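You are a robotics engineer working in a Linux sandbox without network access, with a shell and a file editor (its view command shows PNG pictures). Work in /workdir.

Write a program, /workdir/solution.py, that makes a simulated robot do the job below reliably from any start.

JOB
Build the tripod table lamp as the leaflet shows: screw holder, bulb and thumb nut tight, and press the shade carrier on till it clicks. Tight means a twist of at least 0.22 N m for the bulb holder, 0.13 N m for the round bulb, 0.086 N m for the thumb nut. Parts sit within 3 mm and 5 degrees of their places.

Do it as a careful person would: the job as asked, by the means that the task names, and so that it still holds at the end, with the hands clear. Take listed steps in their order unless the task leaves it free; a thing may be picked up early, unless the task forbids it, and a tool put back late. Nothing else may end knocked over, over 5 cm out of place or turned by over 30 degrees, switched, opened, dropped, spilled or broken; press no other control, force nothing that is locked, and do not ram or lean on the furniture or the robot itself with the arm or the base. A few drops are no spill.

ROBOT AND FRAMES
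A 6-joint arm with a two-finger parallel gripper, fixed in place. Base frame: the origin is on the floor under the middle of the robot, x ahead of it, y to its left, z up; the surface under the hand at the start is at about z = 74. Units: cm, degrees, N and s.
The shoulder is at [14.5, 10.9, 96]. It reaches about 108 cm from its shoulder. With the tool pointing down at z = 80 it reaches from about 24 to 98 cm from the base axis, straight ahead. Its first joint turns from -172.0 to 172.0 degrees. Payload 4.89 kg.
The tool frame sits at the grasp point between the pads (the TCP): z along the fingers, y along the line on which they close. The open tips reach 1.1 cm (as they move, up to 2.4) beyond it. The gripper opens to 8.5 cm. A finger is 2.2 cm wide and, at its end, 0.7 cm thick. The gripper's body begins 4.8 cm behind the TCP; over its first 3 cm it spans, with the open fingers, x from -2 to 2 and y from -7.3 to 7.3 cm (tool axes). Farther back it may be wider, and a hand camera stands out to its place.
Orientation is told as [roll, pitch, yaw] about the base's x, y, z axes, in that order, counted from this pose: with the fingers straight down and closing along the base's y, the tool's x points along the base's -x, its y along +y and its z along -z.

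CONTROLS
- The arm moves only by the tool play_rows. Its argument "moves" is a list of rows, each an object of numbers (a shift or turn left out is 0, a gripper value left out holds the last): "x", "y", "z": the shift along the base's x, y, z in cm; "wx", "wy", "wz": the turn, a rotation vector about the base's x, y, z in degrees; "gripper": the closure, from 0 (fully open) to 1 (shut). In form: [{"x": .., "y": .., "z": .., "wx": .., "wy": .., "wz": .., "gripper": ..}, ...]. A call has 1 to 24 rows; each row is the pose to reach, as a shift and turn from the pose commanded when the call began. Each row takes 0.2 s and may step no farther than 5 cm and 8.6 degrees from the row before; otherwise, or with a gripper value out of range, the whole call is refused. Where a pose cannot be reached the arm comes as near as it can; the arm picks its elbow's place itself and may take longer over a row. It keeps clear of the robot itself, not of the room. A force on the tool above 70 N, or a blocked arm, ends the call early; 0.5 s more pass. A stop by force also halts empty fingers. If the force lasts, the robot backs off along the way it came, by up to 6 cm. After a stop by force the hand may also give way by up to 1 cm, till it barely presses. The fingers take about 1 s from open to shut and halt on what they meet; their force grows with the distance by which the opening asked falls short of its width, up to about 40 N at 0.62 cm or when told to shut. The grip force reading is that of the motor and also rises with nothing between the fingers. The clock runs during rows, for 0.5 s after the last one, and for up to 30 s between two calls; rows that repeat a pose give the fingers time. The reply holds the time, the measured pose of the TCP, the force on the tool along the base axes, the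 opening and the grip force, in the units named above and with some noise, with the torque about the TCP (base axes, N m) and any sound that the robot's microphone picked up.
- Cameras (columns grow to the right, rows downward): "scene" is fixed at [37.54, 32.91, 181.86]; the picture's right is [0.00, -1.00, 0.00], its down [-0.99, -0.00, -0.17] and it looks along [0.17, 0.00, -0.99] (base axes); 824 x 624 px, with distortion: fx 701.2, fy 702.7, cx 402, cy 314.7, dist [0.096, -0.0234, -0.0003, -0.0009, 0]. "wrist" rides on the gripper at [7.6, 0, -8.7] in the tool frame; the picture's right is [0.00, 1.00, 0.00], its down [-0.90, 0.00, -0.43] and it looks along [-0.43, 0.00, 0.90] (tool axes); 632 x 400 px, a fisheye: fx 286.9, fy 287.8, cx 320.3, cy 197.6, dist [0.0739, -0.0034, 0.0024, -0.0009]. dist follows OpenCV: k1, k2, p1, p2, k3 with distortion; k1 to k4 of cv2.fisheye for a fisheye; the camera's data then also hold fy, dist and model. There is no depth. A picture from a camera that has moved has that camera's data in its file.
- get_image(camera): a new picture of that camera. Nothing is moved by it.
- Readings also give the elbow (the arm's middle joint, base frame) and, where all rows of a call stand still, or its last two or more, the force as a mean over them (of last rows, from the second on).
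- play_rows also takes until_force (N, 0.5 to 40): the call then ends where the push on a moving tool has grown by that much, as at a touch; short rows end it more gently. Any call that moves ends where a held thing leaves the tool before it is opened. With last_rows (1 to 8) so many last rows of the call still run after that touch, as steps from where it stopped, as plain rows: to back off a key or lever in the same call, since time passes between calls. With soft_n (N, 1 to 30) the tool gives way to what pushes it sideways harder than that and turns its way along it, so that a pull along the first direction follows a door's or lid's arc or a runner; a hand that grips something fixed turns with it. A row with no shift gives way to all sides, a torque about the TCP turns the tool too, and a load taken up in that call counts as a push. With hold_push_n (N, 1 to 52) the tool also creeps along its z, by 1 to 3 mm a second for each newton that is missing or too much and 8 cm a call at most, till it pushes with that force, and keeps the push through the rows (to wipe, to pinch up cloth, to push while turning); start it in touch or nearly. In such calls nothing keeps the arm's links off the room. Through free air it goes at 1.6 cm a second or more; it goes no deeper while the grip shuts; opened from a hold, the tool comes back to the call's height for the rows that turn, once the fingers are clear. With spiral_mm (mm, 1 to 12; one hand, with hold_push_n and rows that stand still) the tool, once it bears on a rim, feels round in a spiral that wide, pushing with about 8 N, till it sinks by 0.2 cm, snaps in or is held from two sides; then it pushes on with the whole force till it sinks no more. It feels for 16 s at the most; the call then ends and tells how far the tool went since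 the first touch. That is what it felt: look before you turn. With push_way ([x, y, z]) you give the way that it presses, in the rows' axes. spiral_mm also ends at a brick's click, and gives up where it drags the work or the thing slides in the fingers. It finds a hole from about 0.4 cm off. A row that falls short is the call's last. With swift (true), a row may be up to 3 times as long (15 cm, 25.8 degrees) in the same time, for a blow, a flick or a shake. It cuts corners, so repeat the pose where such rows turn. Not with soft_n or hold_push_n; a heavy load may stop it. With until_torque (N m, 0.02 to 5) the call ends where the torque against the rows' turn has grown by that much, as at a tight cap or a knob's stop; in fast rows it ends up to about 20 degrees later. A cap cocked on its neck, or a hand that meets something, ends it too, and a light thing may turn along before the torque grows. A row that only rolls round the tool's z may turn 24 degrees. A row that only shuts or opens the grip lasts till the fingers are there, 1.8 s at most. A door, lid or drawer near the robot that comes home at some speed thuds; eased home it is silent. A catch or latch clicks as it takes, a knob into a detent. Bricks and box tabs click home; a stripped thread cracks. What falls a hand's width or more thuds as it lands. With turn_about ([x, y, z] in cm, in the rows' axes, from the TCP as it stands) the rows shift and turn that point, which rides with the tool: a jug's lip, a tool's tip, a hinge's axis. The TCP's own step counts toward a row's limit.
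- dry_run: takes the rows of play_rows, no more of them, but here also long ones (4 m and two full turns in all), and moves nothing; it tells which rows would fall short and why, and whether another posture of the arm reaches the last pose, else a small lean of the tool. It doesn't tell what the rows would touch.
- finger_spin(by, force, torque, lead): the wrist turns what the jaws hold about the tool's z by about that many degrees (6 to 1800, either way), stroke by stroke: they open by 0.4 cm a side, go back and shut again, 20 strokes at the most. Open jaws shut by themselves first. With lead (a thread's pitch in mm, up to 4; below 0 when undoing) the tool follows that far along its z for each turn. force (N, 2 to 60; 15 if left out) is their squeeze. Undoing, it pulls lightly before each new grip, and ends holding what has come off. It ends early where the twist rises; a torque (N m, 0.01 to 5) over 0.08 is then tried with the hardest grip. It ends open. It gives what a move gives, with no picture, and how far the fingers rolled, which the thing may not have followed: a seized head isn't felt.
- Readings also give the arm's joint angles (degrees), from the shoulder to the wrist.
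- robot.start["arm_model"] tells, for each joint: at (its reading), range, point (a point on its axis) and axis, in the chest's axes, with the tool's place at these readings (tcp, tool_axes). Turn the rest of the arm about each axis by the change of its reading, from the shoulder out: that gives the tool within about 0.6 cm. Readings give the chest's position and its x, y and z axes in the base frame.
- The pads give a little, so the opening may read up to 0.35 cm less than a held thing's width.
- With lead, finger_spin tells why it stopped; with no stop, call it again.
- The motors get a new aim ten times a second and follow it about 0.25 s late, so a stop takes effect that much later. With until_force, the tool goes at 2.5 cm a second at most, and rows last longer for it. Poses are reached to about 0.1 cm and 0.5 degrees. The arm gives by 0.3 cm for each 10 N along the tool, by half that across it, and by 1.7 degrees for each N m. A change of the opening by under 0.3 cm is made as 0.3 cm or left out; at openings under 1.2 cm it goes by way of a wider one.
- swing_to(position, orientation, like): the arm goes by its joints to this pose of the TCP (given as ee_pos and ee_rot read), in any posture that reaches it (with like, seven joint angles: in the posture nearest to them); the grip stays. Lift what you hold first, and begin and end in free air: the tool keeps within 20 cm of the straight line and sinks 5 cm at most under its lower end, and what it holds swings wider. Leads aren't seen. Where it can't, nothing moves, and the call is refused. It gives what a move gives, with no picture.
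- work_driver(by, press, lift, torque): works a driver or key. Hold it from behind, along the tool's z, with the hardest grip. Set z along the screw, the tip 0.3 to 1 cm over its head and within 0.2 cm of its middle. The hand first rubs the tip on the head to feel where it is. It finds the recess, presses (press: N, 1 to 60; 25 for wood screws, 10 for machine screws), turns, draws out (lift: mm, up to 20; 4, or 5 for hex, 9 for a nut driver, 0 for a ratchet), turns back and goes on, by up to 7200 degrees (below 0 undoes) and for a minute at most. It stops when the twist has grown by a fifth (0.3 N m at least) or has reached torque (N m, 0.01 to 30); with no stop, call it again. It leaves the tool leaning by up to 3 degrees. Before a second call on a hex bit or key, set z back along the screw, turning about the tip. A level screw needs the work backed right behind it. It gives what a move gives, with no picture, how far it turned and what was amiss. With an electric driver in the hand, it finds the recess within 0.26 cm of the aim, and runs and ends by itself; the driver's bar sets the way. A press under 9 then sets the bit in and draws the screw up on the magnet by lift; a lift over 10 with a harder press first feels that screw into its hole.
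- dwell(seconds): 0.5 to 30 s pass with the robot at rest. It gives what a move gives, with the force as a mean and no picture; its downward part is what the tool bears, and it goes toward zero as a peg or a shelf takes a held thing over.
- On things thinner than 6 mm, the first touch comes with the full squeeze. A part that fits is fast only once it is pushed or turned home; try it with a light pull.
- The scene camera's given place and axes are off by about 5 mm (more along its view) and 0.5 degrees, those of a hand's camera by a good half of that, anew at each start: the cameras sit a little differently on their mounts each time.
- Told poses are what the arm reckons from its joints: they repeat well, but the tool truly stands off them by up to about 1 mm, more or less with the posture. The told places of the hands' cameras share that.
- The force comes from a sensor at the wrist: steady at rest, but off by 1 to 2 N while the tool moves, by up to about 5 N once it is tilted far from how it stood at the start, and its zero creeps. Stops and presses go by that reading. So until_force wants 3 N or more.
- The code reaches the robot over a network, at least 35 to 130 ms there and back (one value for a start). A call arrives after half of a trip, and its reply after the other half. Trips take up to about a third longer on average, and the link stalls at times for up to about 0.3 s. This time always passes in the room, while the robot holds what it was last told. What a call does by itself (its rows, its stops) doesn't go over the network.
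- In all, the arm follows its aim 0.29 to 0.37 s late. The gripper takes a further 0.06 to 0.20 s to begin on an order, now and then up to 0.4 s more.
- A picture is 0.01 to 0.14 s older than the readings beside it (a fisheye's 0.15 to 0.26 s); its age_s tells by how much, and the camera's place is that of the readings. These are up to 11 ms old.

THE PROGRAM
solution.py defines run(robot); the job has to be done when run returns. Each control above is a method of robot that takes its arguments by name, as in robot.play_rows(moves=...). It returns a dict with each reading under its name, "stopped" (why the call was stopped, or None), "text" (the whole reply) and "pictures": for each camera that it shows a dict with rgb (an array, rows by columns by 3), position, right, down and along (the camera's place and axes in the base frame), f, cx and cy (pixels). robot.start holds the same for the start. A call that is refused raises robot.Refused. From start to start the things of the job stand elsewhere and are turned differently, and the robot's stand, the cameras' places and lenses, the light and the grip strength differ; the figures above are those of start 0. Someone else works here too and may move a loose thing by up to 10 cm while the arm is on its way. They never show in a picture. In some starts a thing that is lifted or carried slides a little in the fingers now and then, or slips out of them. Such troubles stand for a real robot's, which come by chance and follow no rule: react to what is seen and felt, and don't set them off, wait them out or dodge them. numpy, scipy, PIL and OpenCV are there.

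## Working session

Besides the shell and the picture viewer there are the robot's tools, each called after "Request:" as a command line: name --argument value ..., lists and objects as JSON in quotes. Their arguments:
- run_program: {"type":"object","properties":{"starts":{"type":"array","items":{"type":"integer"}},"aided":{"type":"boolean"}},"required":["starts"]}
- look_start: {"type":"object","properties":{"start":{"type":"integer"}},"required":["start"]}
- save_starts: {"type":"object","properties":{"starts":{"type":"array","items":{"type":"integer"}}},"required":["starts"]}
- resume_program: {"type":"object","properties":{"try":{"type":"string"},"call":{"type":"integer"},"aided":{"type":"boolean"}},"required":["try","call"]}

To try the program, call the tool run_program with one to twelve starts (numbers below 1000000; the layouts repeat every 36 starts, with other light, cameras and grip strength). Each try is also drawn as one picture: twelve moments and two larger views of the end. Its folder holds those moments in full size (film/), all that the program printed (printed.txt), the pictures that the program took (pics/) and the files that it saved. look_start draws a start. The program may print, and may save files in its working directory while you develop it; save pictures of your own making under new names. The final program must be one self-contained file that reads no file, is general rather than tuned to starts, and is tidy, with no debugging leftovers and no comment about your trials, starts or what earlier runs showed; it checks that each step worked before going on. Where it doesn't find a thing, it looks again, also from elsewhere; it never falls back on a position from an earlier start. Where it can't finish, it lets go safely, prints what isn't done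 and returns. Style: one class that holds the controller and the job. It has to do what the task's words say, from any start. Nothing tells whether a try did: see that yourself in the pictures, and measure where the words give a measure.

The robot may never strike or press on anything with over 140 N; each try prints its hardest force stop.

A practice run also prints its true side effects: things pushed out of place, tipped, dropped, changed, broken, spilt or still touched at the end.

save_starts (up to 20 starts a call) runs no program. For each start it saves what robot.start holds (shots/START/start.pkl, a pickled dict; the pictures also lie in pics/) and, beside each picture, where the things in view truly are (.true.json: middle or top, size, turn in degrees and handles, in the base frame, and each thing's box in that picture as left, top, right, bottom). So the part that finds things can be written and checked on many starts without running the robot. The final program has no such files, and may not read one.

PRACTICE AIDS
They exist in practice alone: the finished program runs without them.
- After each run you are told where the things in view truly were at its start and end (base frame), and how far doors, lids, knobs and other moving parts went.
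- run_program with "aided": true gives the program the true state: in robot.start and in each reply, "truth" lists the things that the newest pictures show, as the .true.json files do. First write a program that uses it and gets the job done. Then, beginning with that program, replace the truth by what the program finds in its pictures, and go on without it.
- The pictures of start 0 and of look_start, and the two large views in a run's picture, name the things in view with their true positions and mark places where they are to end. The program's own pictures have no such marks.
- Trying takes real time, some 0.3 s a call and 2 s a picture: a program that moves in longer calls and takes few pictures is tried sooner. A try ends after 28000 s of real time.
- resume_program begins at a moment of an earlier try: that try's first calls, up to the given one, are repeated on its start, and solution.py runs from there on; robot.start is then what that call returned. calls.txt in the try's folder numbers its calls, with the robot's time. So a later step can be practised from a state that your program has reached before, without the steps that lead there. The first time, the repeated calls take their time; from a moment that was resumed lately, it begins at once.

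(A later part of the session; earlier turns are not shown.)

View /workdir/tmp/m.png

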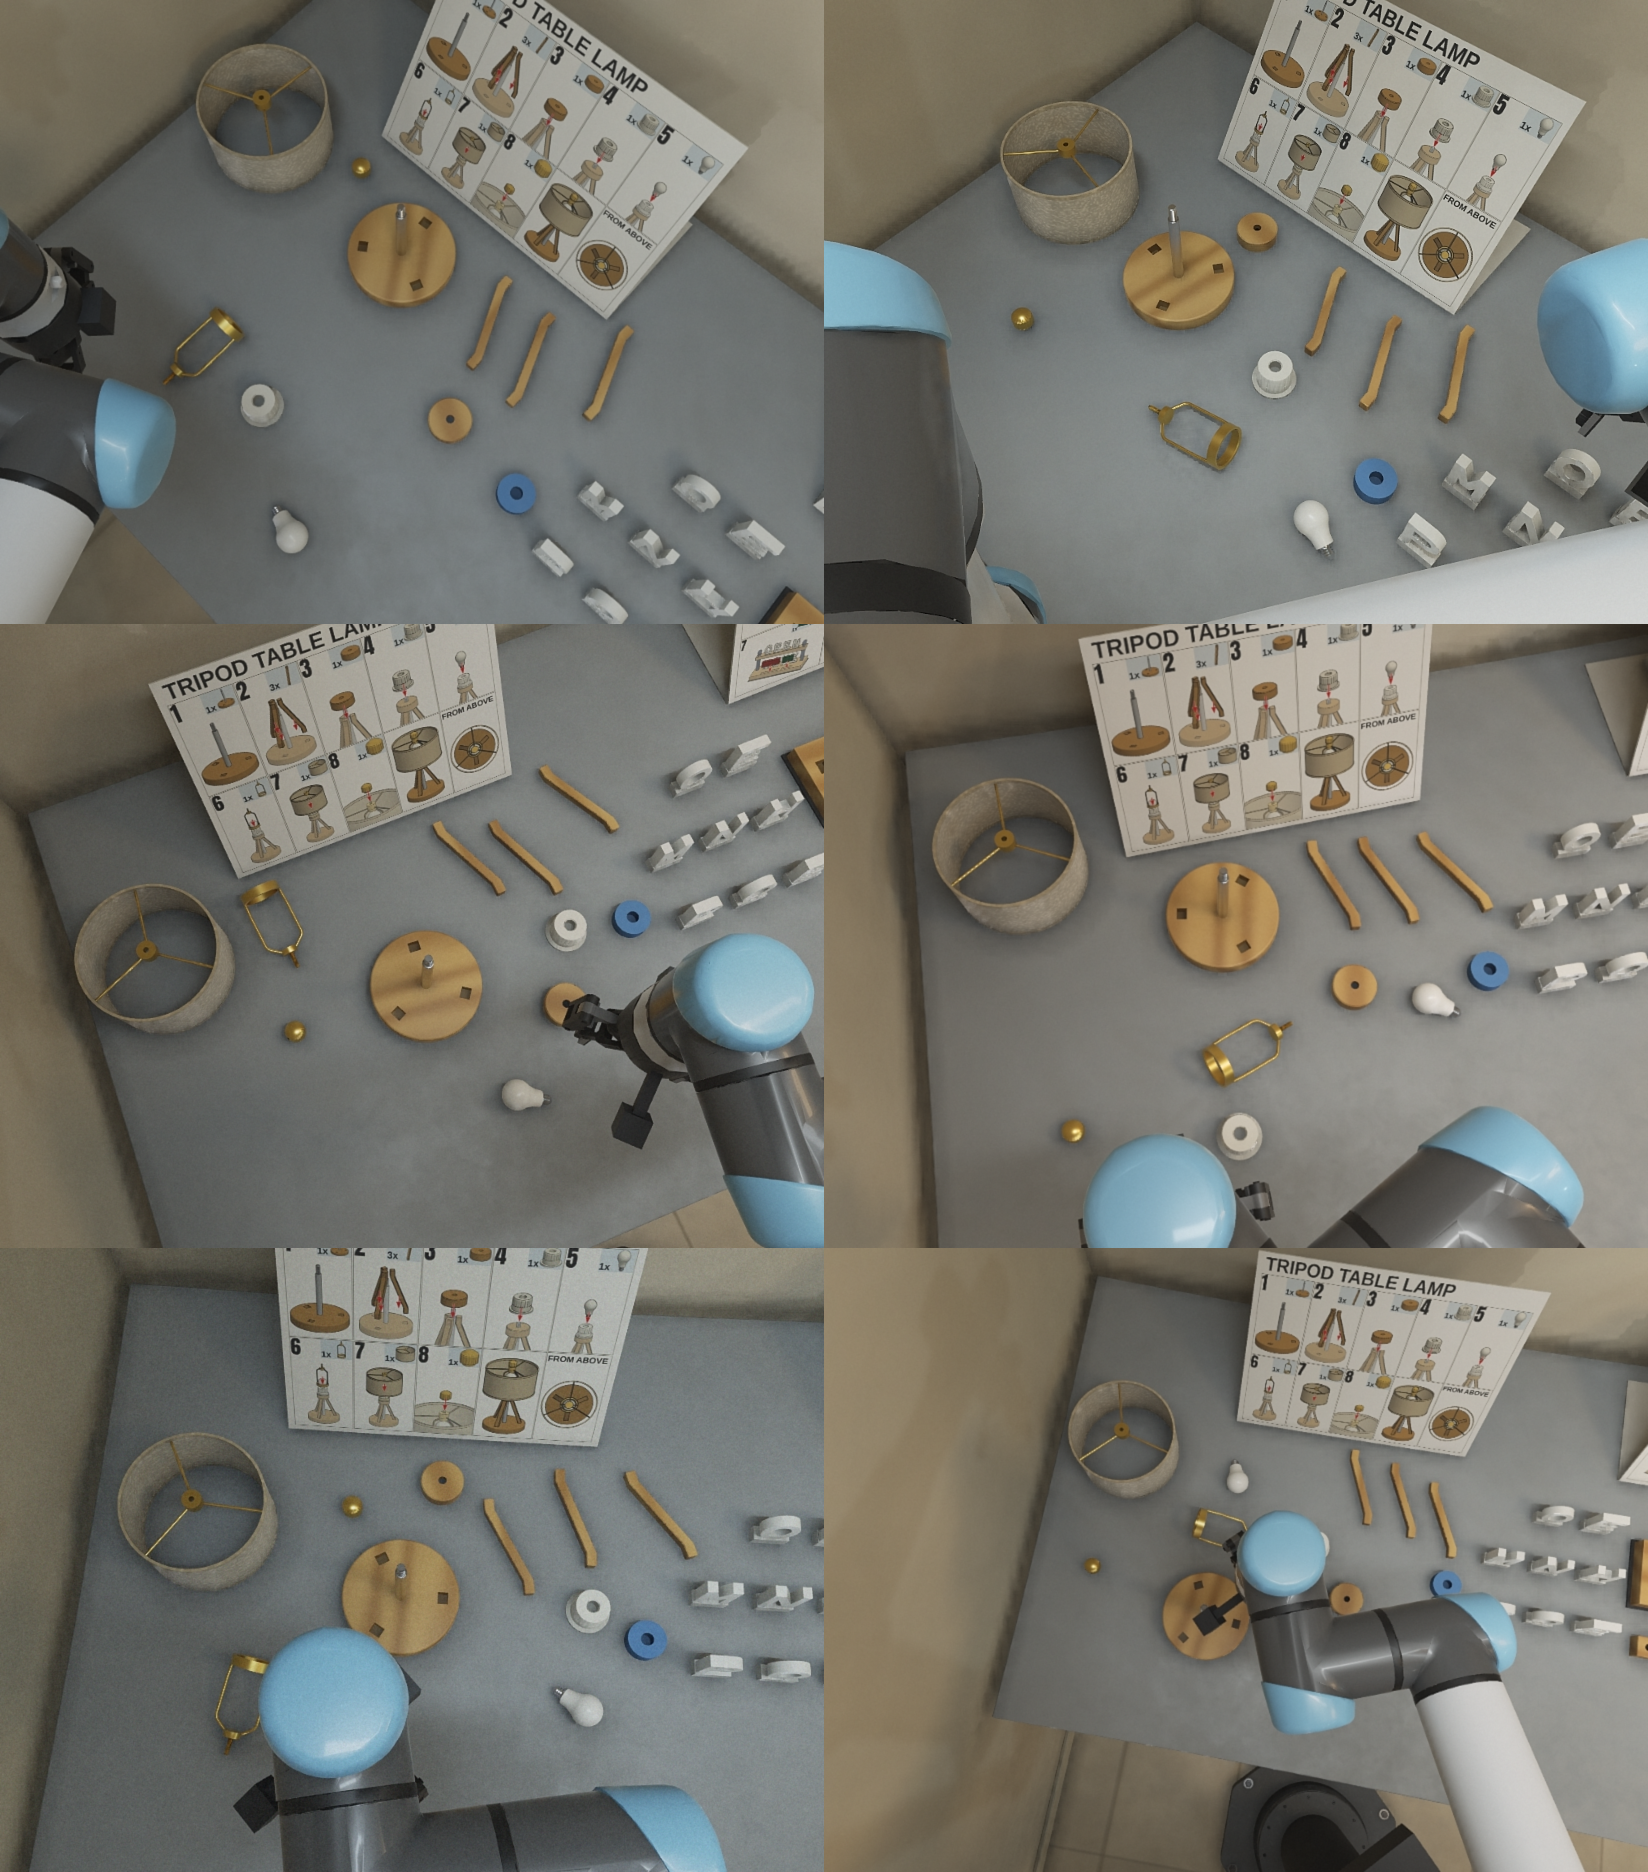

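View /workdir/tmp/leaf.png

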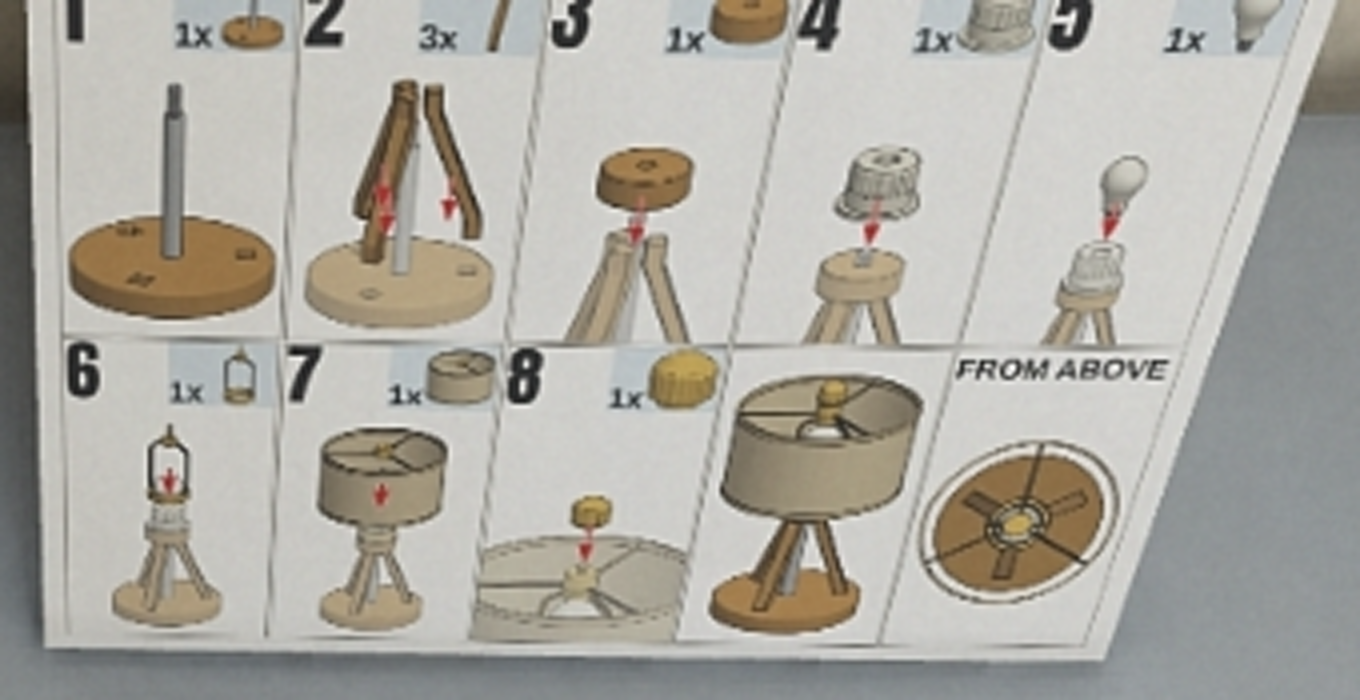

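```bash
cd /workdir; cat > tmp/a.py <<'E'
import pickle, json, numpy as np, cv2
names=set()
for i in range(36):
    s=pickle.load(open(f'shots/{i}/start.pkl','rb'))
    T={}
    for c in ('scene','wrist'):
        for t in json.load(open(f'shots/{i}/pics/000_{c}.true.json'))['things']:
            T[(t['name'],tuple(t['centre']))]=t; names.add(t['name'])
    p=s['pictures']['scene'];w=s['pictures']['wrist']
    print(i,'ee',s['ee_pos'],s['ee_rot'],'j',s['joint angles'],'chest',s['chest position'],'cam',p['position'],p['along'].round(2),p['f'],p['rgb'].shape,p['model'],w['f'],w['rgb'].shape,w['model'])
    if i<12:
      for k,t in sorted(T.items()):
        if 'letter' in k[0]: continue
        if any(a in k[0] for a in ('lamp','bulb','shade','nut')): print('     ',t['name'],t['centre'],t['size'],t['yaw'],t['tilt'],t['foot_top_z'],{a:b for a,b in t.items() if a not in('name','centre','size','yaw','tilt','foot_top_z','box')})
print(names)
E
python3 tmp/a.py
```

```text
0 ee [42.84, -11.75, 104.88] [0.0, 0.0, 0.0] j [-38.0, -16.7, 0.0, 117.9, 101.2, 90.0, -38.0] chest [-0.0, -0.0, 96.0] cam [ 37.54  32.91 181.86] [ 0.17  0.   -0.99] 701.2 (624, 824, 3) radial 286.9 (400, 632, 3) fisheye
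      bulb holder [41.1, 11.6, 75.8] [5.6, 5.6, 3.6] 0.0 0 [74.0, 77.6] {}
      bulb stand [56.0, -4.5, 75.0] [4.8, 4.8, 2.0] -90.0 0 [74.0, 76.0] {}
      drum shade [77.4, 56.0, 79.3] [17.7, 17.7, 10.6] 176.0 0 [74.0, 84.6] {}
      lamp foot [66.3, 32.4, 82.1] [15.0, 15.0, 16.2] -66.0 0 [74.0, 90.2] {}
      lamp hub [48.6, 31.4, 75.0] [5.7, 5.7, 2.0] -42.0 0 [74.0, 76.0] {}
      lamp leg [66.9, 6.8, 74.7] [5.3, 1.5, 13.2] -90.0 90 [74.0, 75.5] {}
      lamp leg [68.3, 17.3, 74.7] [5.3, 1.5, 13.2] -88.0 90 [74.0, 75.5] {}
      lamp leg [69.1, -4.3, 74.7] [5.3, 1.5, 13.2] -98.0 90 [74.0, 75.5] {}
      round bulb [50.6, 6.4, 75.5] [3.8, 3.8, 6.7] 42.0 74 [72.3, 78.7] {}
      shade carrier [49.5, 47.7, 75.8] [5.6, 5.5, 12.0] 8.0 101 [71.3, 80.2] {}
      thumb nut [61.6, 61.4, 75.2] [2.7, 2.7, 2.4] 57.0 0 [74.0, 76.4] {}
1 ee [8.84, 52.71, 103.15] [0.0, -0.1, 0.0] j [72.3, 4.6, 0.0, 101.7, 106.4, 90.1, 72.3] chest [0.0, -0.0, 96.01] cam [ 38.87  27.58 182.24] [ 0.01  0.32 -0.95] 831.3 (624, 824, 3) radial 286.9 (400, 632, 3) fisheye
      bulb holder [21.1, 52.7, 75.8] [5.6, 5.6, 3.6] -130.0 0 [74.0, 77.6] {}
      drum shade [22.1, 92.8, 79.3] [17.7, 17.7, 10.6] -51.0 0 [74.0, 84.6] {}
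      lamp foot [40.2, 73.2, 82.1] [15.0, 15.0, 16.2] -100.0 0 [74.0, 90.2] {}
      lamp hub [45.6, 49.6, 75.0] [5.7, 5.7, 2.0] 106.0 0 [74.0, 76.0] {}
      lamp leg [51.8, 62.9, 74.7] [5.3, 1.5, 13.2] -44.0 90 [74.0, 75.5] {}
      lamp leg [56.9, 57.5, 74.7] [5.3, 1.5, 13.2] -47.0 90 [74.0, 75.5] {}
      lamp leg [67.0, 55.3, 74.7] [5.3, 1.5, 13.2] -48.0 90 [74.0, 75.5] {}
      round bulb [24.6, 37.0, 75.5] [3.8, 3.8, 6.7] 79.0 73 [72.3, 78.7] {}
      shade carrier [12.6, 60.0, 75.8] [5.6, 5.5, 12.0] -53.0 101 [71.3, 80.3] {}
      thumb nut [34.9, 87.0, 75.2] [2.7, 2.7, 2.4] -120.0 0 [74.0, 76.4] {}
2 ee [57.76, -17.28, 107.49] [0.0, 0.0, 0.1] j [-32.7, 5.8, 0.0, 93.9, 99.7, 90.0, -32.8] chest [0.02, -0.01, 96.01] cam [ 18.74 -10.92 165.7 ] [ 0.4   0.37 -0.84] 811.1 (624, 824, 3) radial 286.9 (400, 632, 3) fisheye
      bulb holder [58.7, 18.1, 75.8] [5.6, 5.6, 3.6] -105.0 0 [74.0, 77.6] {}
      drum shade [62.8, 59.1, 79.3] [17.7, 17.7, 10.6] 168.0 0 [74.0, 84.6] {}
      lamp foot [61.4, 37.3, 82.1] [15.0, 15.0, 16.2] 172.0 0 [74.0, 90.2] {}
      lamp hub [74.7, 34.8, 75.0] [5.7, 5.7, 2.0] -98.0 0 [74.0, 76.0] {}
      lamp leg [69.5, 9.4, 74.7] [5.3, 1.5, 13.2] -89.0 90 [74.0, 75.5] {}
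      lamp leg [71.0, 19.5, 74.7] [5.3, 1.5, 13.2] -88.0 90 [74.0, 75.5] {}
      lamp leg [74.5, 1.5, 74.7] [5.3, 1.5, 13.2] -87.0 90 [74.0, 75.5] {}
      round bulb [46.9, 1.9, 75.5] [3.8, 3.8, 6.7] -154.0 73 [72.3, 78.7] {}
      shade carrier [46.2, 21.2, 75.8] [5.6, 5.5, 12.0] -171.0 101 [71.7, 79.9] {}
      thumb nut [43.2, 48.2, 75.2] [2.7, 2.7, 2.4] 19.0 0 [74.0, 76.4] {}
3 ee [36.37, 39.67, 104.56] [0.0, 0.0, 0.0] j [37.0, 0.2, 0.0, 104.2, 104.4, 90.0, 36.9] chest [0.01, 0.0, 96.0] cam [ 17.31  55.23 185.59] [ 0.24  0.1  -0.97] 836.4 (624, 824, 3) radial 286.9 (400, 632, 3) fisheye
      bulb holder [55.6, 47.4, 75.8] [5.6, 5.6, 3.6] -25.0 0 [74.0, 77.6] {}
      bulb stand [60.5, 40.0, 75.0] [4.8, 4.8, 2.0] -45.0 0 [74.0, 76.0] {}
      drum shade [29.7, 95.5, 79.3] [17.7, 17.7, 10.6] -51.0 0 [74.0, 84.6] {}
      lamp foot [40.9, 62.3, 82.1] [15.0, 15.0, 16.2] 130.0 0 [74.0, 90.2] {}
      lamp hub [45.7, 44.1, 75.0] [5.7, 5.7, 2.0] -76.0 0 [74.0, 76.0] {}
      lamp leg [60.3, 63.8, 74.7] [5.3, 1.5, 13.2] -43.0 90 [74.0, 75.5] {}
      lamp leg [63.5, 56.5, 74.7] [5.3, 1.5, 13.2] -44.0 90 [74.0, 75.5] {}
      lamp leg [74.7, 52.6, 74.7] [5.3, 1.5, 13.2] -39.0 90 [74.0, 75.5] {}
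      round bulb [32.4, 44.6, 75.5] [3.8, 3.8, 6.7] -118.0 73 [72.3, 78.7] {}
      shade carrier [40.4, 83.9, 75.8] [5.6, 5.5, 12.0] -38.0 101 [71.7, 79.8] {}
      thumb nut [28.5, 75.9, 75.2] [2.7, 2.7, 2.4] 88.0 0 [74.0, 76.4] {}
4 ee [32.25, 28.68, 107.16] [0.0, -0.5, 0.3] j [27.5, -17.0, 0.0, 114.9, 98.3, 90.2, 27.3] chest [0.01, -0.0, 96.0] cam [ 29.59  25.95 179.87] [ 0.33 -0.06 -0.94] 836.4 (624, 824, 3) radial 286.9 (400, 632, 3) fisheye
      bulb holder [41.3, 21.3, 75.8] [5.6, 5.6, 3.6] 67.0 0 [74.0, 77.6] {}
      drum shade [81.2, 43.7, 79.3] [17.7, 17.7, 10.6] -87.0 0 [74.0, 84.6] {}
      lamp foot [69.7, 18.1, 82.1] [15.0, 15.0, 16.2] 170.0 0 [74.0, 90.2] {}
      lamp hub [57.0, 3.1, 75.0] [5.7, 5.7, 2.0] 169.0 0 [74.0, 76.0] {}
      lamp leg [70.5, -14.1, 74.7] [5.3, 1.5, 13.2] -82.0 90 [74.0, 75.5] {}
      lamp leg [71.0, -5.0, 74.7] [5.3, 1.5, 13.2] -90.0 90 [74.0, 75.5] {}
      lamp leg [71.7, 2.4, 74.7] [5.3, 1.5, 13.2] -94.0 90 [74.0, 75.5] {}
      round bulb [52.9, -6.8, 75.5] [3.8, 3.8, 6.7] -166.0 73 [72.3, 78.7] {}
      shade carrier [51.7, 17.4, 75.8] [5.6, 5.5, 12.0] 20.0 101 [71.6, 80.0] {}
      thumb nut [45.5, 41.0, 75.2] [2.7, 2.7, 2.4] -126.0 0 [74.0, 76.4] {}
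5 ee [25.18, 52.4, 108.88] [0.1, 0.0, 0.0] j [56.0, 7.1, 0.0, 90.3, 97.5, 89.9, 56.0] chest [-0.01, 0.0, 95.99] cam [ 24.4   46.48 180.41] [ 0.18  0.2  -0.96] 836.4 (624, 824, 3) radial 286.9 (400, 632, 3) fisheye
      bulb holder [57.8, 47.4, 75.8] [5.6, 5.6, 3.6] 29.0 0 [74.0, 77.6] {}
      drum shade [28.5, 88.6, 79.3] [17.7, 17.7, 10.6] -139.0 0 [74.0, 84.6] {}
      lamp foot [40.8, 64.5, 82.1] [15.0, 15.0, 16.2] 45.0 0 [74.0, 90.2] {}
      lamp hub [55.4, 72.7, 75.0] [5.7, 5.7, 2.0] 72.0 0 [74.0, 76.0] {}
      lamp leg [56.0, 60.4, 74.7] [5.3, 1.5, 13.2] -37.0 90 [74.0, 75.5] {}
      lamp leg [65.3, 57.4, 74.7] [5.3, 1.5, 13.2] -44.0 90 [74.0, 75.5] {}
      lamp leg [74.0, 50.4, 74.7] [5.3, 1.5, 13.2] -26.0 90 [74.0, 75.5] {}
      round bulb [48.3, 40.0, 75.5] [3.8, 3.8, 6.7] 59.0 73 [72.3, 78.7] {}
      shade carrier [16.9, 67.1, 75.8] [5.6, 5.5, 12.0] -58.0 101 [71.7, 79.8] {}
      thumb nut [44.2, 78.0, 75.2] [2.7, 2.7, 2.4] 21.0 0 [74.0, 76.4] {}
6 ee [15.65, 55.57, 101.67] [0.0, 0.0, 0.0] j [66.4, 10.1, 0.0, 97.7, 107.8, 90.0, 66.4] chest [0.0, 0.02, 96.0] cam [  5.79  50.2  182.81] [ 0.1   0.14 -0.99] 618.6 (624, 824, 3) radial 286.9 (400, 632, 3) fisheye
      bulb holder [31.6, 58.6, 75.8] [5.6, 5.6, 3.6] -63.0 0 [74.0, 77.6] {}
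      bulb stand [46.3, 40.0, 75.0] [4.8, 4.8, 2.0] -45.0 0 [74.0, 76.0] {}
      drum shade [14.3, 92.0, 79.3] [17.7, 17.7, 10.6] -149.0 0 [74.0, 84.6] {}
      lamp foot [8.7, 59.2, 82.1] [15.0, 15.0, 16.2] 40.0 0 [74.0, 90.2] {}
      lamp hub [30.5, 47.7, 75.0] [5.7, 5.7, 2.0] 49.0 0 [74.0, 76.0] {}
      lamp leg [44.9, 62.6, 74.7] [5.3, 1.5, 13.2] -45.0 90 [74.0, 75.5] {}
      lamp leg [49.6, 56.3, 74.7] [5.3, 1.5, 13.2] -43.0 90 [74.0, 75.5] {}
      lamp leg [53.2, 49.5, 74.7] [5.3, 1.5, 13.2] -42.0 90 [74.0, 75.5] {}
      round bulb [27.5, 77.0, 75.5] [3.8, 3.8, 6.7] 19.0 73 [72.3, 78.7] {}
      shade carrier [20.3, 69.2, 75.8] [5.6, 5.5, 12.0] 40.0 101 [71.8, 79.8] {}
      thumb nut [-2.7, 77.8, 75.2] [2.7, 2.7, 2.4] -85.0 0 [74.0, 76.4] {}
7 ee [30.82, 55.55, 108.29] [0.0, -0.1, 0.0] j [53.2, 14.2, 0.0, 82.8, 97.0, 90.0, 53.2] chest [-0.02, -0.0, 96.01] cam [ 45.47  24.36 186.21] [ 0.17  0.05 -0.98] 692.6 (624, 824, 3) radial 286.9 (400, 632, 3) fisheye
      bulb holder [72.2, 25.0, 75.8] [5.6, 5.6, 3.6] -4.0 0 [74.0, 77.6] {}
      drum shade [80.0, 58.5, 79.3] [17.7, 17.7, 10.6] -90.0 0 [74.0, 84.6] {}
      lamp foot [71.6, 39.1, 82.1] [15.0, 15.0, 16.2] 9.0 0 [74.0, 90.2] {}
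      lamp hub [53.9, 30.1, 75.0] [5.7, 5.7, 2.0] -54.0 0 [74.0, 76.0] {}
      lamp leg [81.4, 17.5, 74.7] [5.3, 1.5, 13.2] -88.0 90 [74.0, 75.5] {}
      lamp leg [81.8, 10.0, 74.7] [5.3, 1.5, 13.2] -88.0 90 [74.0, 75.5] {}
      lamp leg [83.0, -0.7, 74.7] [5.3, 1.5, 13.2] -80.0 90 [74.0, 75.5] {}
      round bulb [46.4, 20.0, 75.5] [3.8, 3.8, 6.7] 108.0 73 [72.3, 78.7] {}
      shade carrier [57.6, 62.8, 75.8] [5.6, 5.5, 12.0] 171.0 101 [71.2, 80.3] {}
      thumb nut [66.6, 56.7, 75.2] [2.7, 2.7, 2.4] -66.0 0 [74.0, 76.4] {}
8 ee [43.04, 35.8, 104.71] [0.0, 0.1, 0.0] j [28.9, 2.3, 0.0, 101.7, 104.0, 90.0, 28.9] chest [0.01, 0.01, 96.02] cam [ 17.58  34.48 183.16] [ 0.13  0.2  -0.97] 749.0 (624, 824, 3) radial 286.9 (400, 632, 3) fisheye
      bulb holder [43.5, 45.9, 75.8] [5.6, 5.6, 3.6] -49.0 0 [74.0, 77.6] {}
      bulb stand [49.9, 36.4, 75.0] [4.8, 4.8, 2.0] -45.0 0 [74.0, 76.0] {}
      drum shade [19.3, 87.9, 79.3] [17.7, 17.7, 10.6] -137.0 0 [74.0, 84.6] {}
      lamp foot [35.0, 68.0, 82.1] [15.0, 15.0, 16.2] -57.0 0 [74.0, 90.2] {}
      lamp hub [26.5, 50.3, 75.0] [5.7, 5.7, 2.0] -70.0 0 [74.0, 76.0] {}
      lamp leg [47.3, 60.5, 74.7] [5.3, 1.5, 13.2] -37.0 90 [74.0, 75.5] {}
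      lamp leg [52.8, 52.9, 74.7] [5.3, 1.5, 13.2] -49.0 90 [74.0, 75.5] {}
      lamp leg [63.4, 46.1, 74.7] [5.3, 1.5, 13.2] -49.0 90 [74.0, 75.5] {}
      round bulb [24.0, 37.8, 75.5] [3.8, 3.8, 6.7] 99.0 74 [72.3, 78.7] {}
      shade carrier [19.2, 60.9, 75.8] [5.6, 5.5, 12.0] -112.0 101 [71.2, 80.3] {}
      thumb nut [10.9, 66.0, 75.2] [2.7, 2.7, 2.4] 35.0 0 [74.0, 76.4] {}
9 ee [54.61, 28.14, 102.95] [0.0, 0.0, 0.1] j [16.2, 9.3, 0.0, 96.7, 106.0, 90.0, 16.2] chest [-0.01, -0.0, 96.0] cam [ 23.23  34.29 214.29] [ 0.12  0.22 -0.97] 836.4 (624, 824, 3) radial 286.9 (400, 632, 3) fisheye
      bulb holder [44.2, 59.1, 75.8] [5.6, 5.6, 3.6] 91.0 0 [74.0, 77.6] {}
      bulb stand [56.9, 43.5, 75.0] [4.8, 4.8, 2.0] -45.0 0 [74.0, 76.0] {}
      drum shade [22.5, 98.9, 79.3] [17.7, 17.7, 10.6] 5.0 0 [74.0, 84.6] {}
      lamp foot [37.0, 72.8, 82.1] [15.0, 15.0, 16.2] -38.0 0 [74.0, 90.2] {}
      lamp hub [41.6, 88.0, 75.0] [5.7, 5.7, 2.0] -81.0 0 [74.0, 76.0] {}
      lamp leg [56.6, 67.1, 74.7] [5.3, 1.5, 13.2] -41.0 90 [74.0, 75.5] {}
      lamp leg [60.8, 60.8, 74.7] [5.3, 1.5, 13.2] -45.0 90 [74.0, 75.5] {}
      lamp leg [71.2, 58.8, 74.7] [5.3, 1.5, 13.2] -40.0 90 [74.0, 75.5] {}
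      round bulb [34.3, 39.2, 75.5] [3.8, 3.8, 6.7] 178.0 73 [72.3, 78.7] {}
      shade carrier [17.0, 64.1, 75.8] [5.6, 5.5, 12.0] -134.0 101 [71.3, 80.2] {}
      thumb nut [20.0, 78.3, 75.2] [2.7, 2.7, 2.4] -18.0 0 [74.0, 76.4] {}
10 ee [7.07, 56.04, 104.99] [0.0, 0.0, 0.0] j [75.1, 8.4, 0.0, 94.6, 103.0, 90.0, 75.1] chest [-0.02, -0.0, 96.01] cam [ 27.94  38.61 179.51] [ 0.08  0.22 -0.97] 817.3 (624, 824, 3) radial 286.9 (400, 632, 3) fisheye
      bulb holder [29.3, 60.2, 75.8] [5.6, 5.6, 3.6] 146.0 0 [74.0, 77.6] {}
      drum shade [28.9, 91.7, 79.3] [17.7, 17.7, 10.6] 39.0 0 [74.0, 84.6] {}
      lamp foot [17.7, 70.2, 82.1] [15.0, 15.0, 16.2] -156.0 0 [74.0, 90.2] {}
      lamp hub [45.1, 51.6, 75.0] [5.7, 5.7, 2.0] -43.0 0 [74.0, 76.0] {}
      lamp leg [53.6, 62.8, 74.7] [5.3, 1.5, 13.2] -11.0 90 [74.0, 75.5] {}
      lamp leg [56.0, 49.9, 74.7] [5.3, 1.5, 13.2] -50.0 90 [74.0, 75.5] {}
      lamp leg [67.1, 48.1, 74.7] [5.3, 1.5, 13.2] -44.0 90 [74.0, 75.5] {}
      round bulb [43.6, 34.6, 75.5] [3.8, 3.8, 6.7] -154.0 73 [72.3, 78.7] {}
      shade carrier [38.3, 39.6, 75.8] [5.6, 5.5, 12.0] -27.0 101 [71.8, 79.8] {}
      thumb nut [35.8, 79.2, 75.2] [2.7, 2.7, 2.4] -76.0 0 [74.0, 76.4] {}
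11 ee [-1.43, 59.73, 104.99] [0.0, 0.0, -0.1] j [84.2, 14.1, 0.0, 87.7, 101.8, 90.0, 84.3] chest [0.01, -0.0, 96.01] cam [ 27.1   12.07 213.45] [ 0.09  0.34 -0.94] 836.4 (624, 824, 3) radial 286.9 (400, 632, 3) fisheye
      bulb holder [47.4, 57.5, 75.8] [5.6, 5.6, 3.6] -22.0 0 [74.0, 77.6] {}
      drum shade [20.9, 98.2, 79.3] [17.7, 17.7, 10.6] -122.0 0 [74.0, 84.6] {}
      lamp foot [42.0, 75.7, 82.1] [15.0, 15.0, 16.2] -15.0 0 [74.0, 90.2] {}
      lamp hub [45.9, 41.0, 75.0] [5.7, 5.7, 2.0] -35.0 0 [74.0, 76.0] {}
      lamp leg [55.1, 66.6, 74.7] [5.3, 1.5, 13.2] -45.0 90 [74.0, 75.5] {}
      lamp leg [61.2, 62.1, 74.7] [5.3, 1.5, 13.2] -43.0 90 [74.0, 75.5] {}
      lamp leg [65.8, 53.7, 74.7] [5.3, 1.5, 13.2] -36.0 90 [74.0, 75.5] {}
      round bulb [73.7, 48.0, 75.5] [3.8, 3.8, 6.7] 13.0 73 [72.3, 78.7] {}
      shade carrier [16.8, 68.5, 75.8] [5.6, 5.5, 12.0] -178.0 101 [71.7, 79.9] {}
      thumb nut [21.6, 57.9, 75.2] [2.7, 2.7, 2.4] -39.0 0 [74.0, 76.4] {}
12 ee [13.63, 48.5, 100.83] [-0.1, 0.0, 0.0] j [65.2, 0.6, 0.0, 109.5, 110.0, 90.0, 65.2] chest [-0.0, 0.01, 96.02] cam [ 30.76  35.02 187.99] [ 0.13  0.1  -0.99] 643.7 (624, 824, 3) radial 286.9 (400, 632, 3) fisheye
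13 ee [5.25, 50.9, 104.14] [-0.1, 0.0, 0.0] j [75.6, 1.7, 0.0, 103.3, 104.9, 90.0, 75.6] chest [-0.0, -0.01, 96.0] cam [ 32.91  29.87 176.86] [-0.    0.22 -0.98] 528.4 (624, 824, 3) radial 286.9 (400, 632, 3) fisheye
14 ee [10.96, 62.47, 107.61] [0.0, 0.0, 0.0] j [73.1, 16.8, 0.0, 80.3, 97.2, 90.0, 73.1] chest [0.01, 0.0, 96.01] cam [ 25.65  43.21 183.98] [ 0.11  0.21 -0.97] 756.4 (624, 824, 3) radial 286.9 (400, 632, 3) fisheye
15 ee [55.77, -5.88, 105.26] [0.0, -0.1, -0.1] j [-22.3, 0.1, 0.0, 103.2, 103.4, 90.0, -22.2] chest [0.01, 0.02, 96.0] cam [-22.94 -56.36 159.78] [ 0.61  0.53 -0.58] 836.4 (624, 824, 3) radial 286.9 (400, 632, 3) fisheye
16 ee [10.59, 49.67, 107.56] [0.1, -0.1, -0.1] j [69.2, -0.8, 0.0, 100.7, 100.0, 90.1, 69.3] chest [0.0, -0.0, 96.01] cam [  6.18  47.52 181.61] [ 0.11  0.14 -0.98] 682.8 (624, 824, 3) radial 286.9 (400, 632, 3) fisheye
17 ee [-7.94, 58.26, 103.16] [0.0, 0.0, 0.0] j [90.5, 14.2, 0.0, 90.3, 104.5, 90.0, 90.5] chest [-0.02, 0.01, 96.0] cam [ 16.26  44.08 181.66] [ 0.09  0.16 -0.98] 751.8 (624, 824, 3) radial 286.9 (400, 632, 3) fisheye
18 ee [-5.72, 48.76, 105.21] [0.1, 0.0, 0.0] j [88.0, 0.2, 0.0, 103.2, 103.5, 90.0, 88.0] chest [0.01, 0.02, 96.02] cam [ 15.58  40.47 185.67] [ 0.09  0.1  -0.99] 671.7 (624, 824, 3) radial 286.9 (400, 632, 3) fisheye
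19 ee [43.02, -27.48, 105.71] [0.1, 0.0, 0.1] j [-53.5, -5.6, 0.0, 108.0, 102.3, 90.0, -53.5] chest [-0.0, 0.0, 95.99] cam [ 27.44   3.5  181.96] [ 0.24  0.08 -0.97] 649.9 (624, 824, 3) radial 286.9 (400, 632, 3) fisheye
20 ee [-11.81, 58.92, 108.76] [0.1, -0.1, 0.1] j [94.3, 15.1, 0.0, 80.9, 96.0, 90.1, 94.2] chest [0.01, 0.01, 95.99] cam [ 24.54  21.69 175.78] [ 0.1   0.32 -0.94] 691.8 (624, 824, 3) radial 286.9 (400, 632, 3) fisheye
21 ee [51.0, -14.53, 102.7] [0.0, -0.1, 0.1] j [-34.4, -2.9, 0.0, 110.1, 107.3, 90.0, -34.4] chest [0.02, -0.01, 96.0] cam [ 19.36  31.94 178.96] [ 0.35 -0.15 -0.92] 752.3 (624, 824, 3) radial 286.9 (400, 632, 3) fisheye
22 ee [27.17, 40.94, 107.73] [-0.1, 0.0, 0.0] j [45.8, -6.1, 0.0, 105.4, 99.2, 90.1, 45.7] chest [0.01, -0.0, 96.0] cam [ 13.1   60.05 186.5 ] [ 0.1   0.08 -0.99] 553.4 (624, 824, 3) radial 286.9 (400, 632, 3) fisheye
23 ee [46.73, 40.02, 106.09] [0.0, 0.0, 0.0] j [30.9, 9.6, 0.0, 91.6, 101.2, 90.0, 30.9] chest [-0.01, 0.0, 95.99] cam [ 82.49 -10.84 145.3 ] [-0.39  0.7  -0.6 ] 720.2 (624, 824, 3) radial 286.9 (400, 632, 3) fisheye
24 ee [48.97, 37.62, 100.25] [0.0, 0.0, 0.0] j [27.7, 11.7, 0.0, 98.0, 109.6, 90.0, 27.6] chest [0.01, -0.01, 96.01] cam [ 85.23 -18.45 106.61] [-0.39  0.9  -0.19] 642.5 (624, 824, 3) radial 286.9 (400, 632, 3) fisheye
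25 ee [-5.68, 49.49, 102.65] [0.1, -0.1, 0.0] j [88.0, 2.2, 0.0, 105.1, 107.3, 90.1, 88.0] chest [-0.0, -0.01, 96.0] cam [-15.01  48.63 217.21] [ 0.33  0.14 -0.93] 836.4 (624, 824, 3) radial 286.9 (400, 632, 3) fisheye
26 ee [27.02, 40.93, 105.69] [0.0, 0.0, 0.0] j [45.9, -5.8, 0.0, 108.2, 102.4, 90.0, 45.9] chest [-0.02, 0.0, 95.99] cam [ 31.93 -10.52 180.85] [ 0.19  0.32 -0.93] 826.6 (624, 824, 3) radial 286.9 (400, 632, 3) fisheye
27 ee [35.02, 26.38, 105.97] [0.0, 0.0, 0.0] j [22.3, -16.0, 0.0, 115.8, 99.7, 90.0, 22.3] chest [0.01, 0.0, 95.98] cam [ -2.78  58.01 186.19] [ 0.24 -0.06 -0.97] 692.9 (624, 824, 3) radial 286.9 (400, 632, 3) fisheye
28 ee [11.45, 57.22, 107.3] [0.0, 0.0, 0.0] j [71.1, 9.8, 0.0, 89.6, 99.4, 90.0, 71.1] chest [-0.0, 0.0, 95.99] cam [ 50.82 -31.79 186.26] [-0.12  0.65 -0.75] 836.4 (624, 824, 3) radial 286.9 (400, 632, 3) fisheye
29 ee [35.97, 49.66, 109.39] [0.0, 0.0, 0.0] j [45.5, 10.1, 0.0, 86.1, 96.2, 90.0, 45.5] chest [-0.0, 0.01, 96.01] cam [ -8.81  70.11 176.49] [ 0.34 -0.13 -0.93] 713.0 (624, 824, 3) radial 286.9 (400, 632, 3) fisheye
30 ee [37.89, 40.33, 102.28] [0.0, 0.0, 0.0] j [36.6, 3.1, 0.0, 104.7, 107.8, 90.0, 36.5] chest [-0.01, 0.0, 96.01] cam [-17.27  47.58 210.84] [ 0.39  0.13 -0.91] 836.4 (624, 824, 3) radial 286.9 (400, 632, 3) fisheye
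31 ee [-6.48, 58.76, 107.55] [0.1, 0.1, 0.1] j [89.1, 13.2, 0.0, 85.0, 98.3, 89.9, 89.0] chest [-0.01, -0.02, 95.99] cam [ 16.59  45.41 189.54] [ 0.08  0.07 -0.99] 609.3 (624, 824, 3) radial 286.9 (400, 632, 3) fisheye
32 ee [45.14, 26.26, 100.86] [0.0, -0.1, 0.0] j [17.3, -2.3, 0.0, 112.3, 110.1, 90.0, 17.3] chest [0.0, -0.02, 95.99] cam [ 37.49  20.47 179.46] [ 0.25  0.11 -0.96] 836.4 (624, 824, 3) radial 286.9 (400, 632, 3) fisheye
33 ee [43.05, 24.26, 109.43] [0.0, -0.1, 0.1] j [15.6, -9.2, 0.0, 105.5, 96.5, 90.1, 15.6] chest [-0.0, -0.02, 96.0] cam [ 20.18  48.76 180.41] [ 0.15  0.1  -0.98] 650.8 (624, 824, 3) radial 286.9 (400, 632, 3) fisheye
34 ee [39.71, 19.33, 105.97] [0.0, -0.1, 0.0] j [9.7, -16.6, 0.0, 116.3, 99.7, 90.0, 9.7] chest [-0.01, 0.0, 95.99] cam [ 14.02  41.75 181.78] [ 0.17  0.1  -0.98] 752.8 (624, 824, 3) radial 286.9 (400, 632, 3) fisheye
35 ee [40.33, 20.72, 104.23] [0.0, 0.0, 0.0] j [11.6, -14.2, 0.0, 117.1, 102.9, 90.0, 11.6] chest [0.01, -0.0, 96.01] cam [  4.04  29.83 176.3 ] [ 0.26  0.2  -0.94] 590.6 (624, 824, 3) radial 286.9 (400, 632, 3) fisheye
{'lamp foot', 'thumb nut', 'lamp leg', 'bulb stand', 'bulb holder', 'block letter', 'drum shade', 'shade carrier', 'round bulb', 'lamp hub'}
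```

Request:
look_start --start 2

```text
t: 0.0
ee_pos: [57.76, -17.28, 107.49]
ee_rot: [0.0, 0.0, 0.1]
wrist_force: [0.0, 0.0, 0.0]
ft_torque: [0.0, 0.0, 0.0]
finger_gap: 8.52
grip_force: 0.1
joint angles: [-32.7, 5.8, 0.0, 93.9, 99.7, 90.0, -32.8]
elbow: [9.98, -1.7, 138.29]
chest position: [0.02, -0.01, 96.01]
chest axes: [[1.0, 0.0004, 0.0], [-0.0004, 1.0, 0.0], [0.0, 0.0, 1.0]]
pictures: runs/003_start2/pics/000_scene.png, runs/003_start2/pics/000_wrist.png
```

View /workdir/runs/003_start2/pics/000_scene.png

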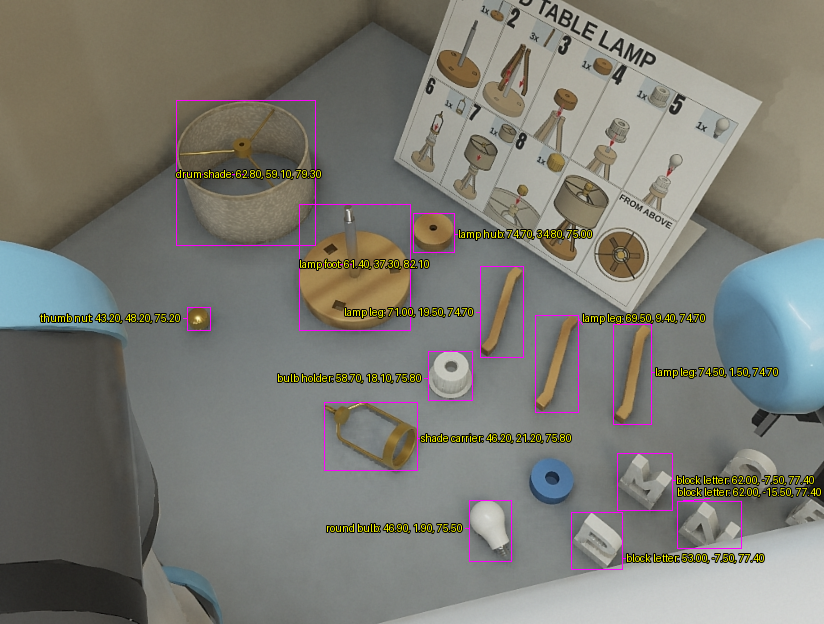

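```bash
cd /workdir; cat > tmp/a.py <<'E'
import cv2, numpy as np
def mont(ids,name,cols=4,sc=0.55):
    ims=[]
    for i in ids:
        im=cv2.resize(cv2.imread(f'shots/{i}/pics/000_scene.png'),None,fx=sc,fy=sc,interpolation=cv2.INTER_AREA)
        cv2.putText(im,str(i),(5,25),0,0.9,(0,0,255),2); ims.append(im)
    cv2.imwrite(name,np.vstack([np.hstack(ims[k:k+cols]) for k in range(0,len(ims),cols)]))
mont([7,9,11,13,15,19,20,21,22,23,24,25,26,28,29,35],'tmp/m.png')
E
python3 tmp/a.py
```

```text
(no output)
```

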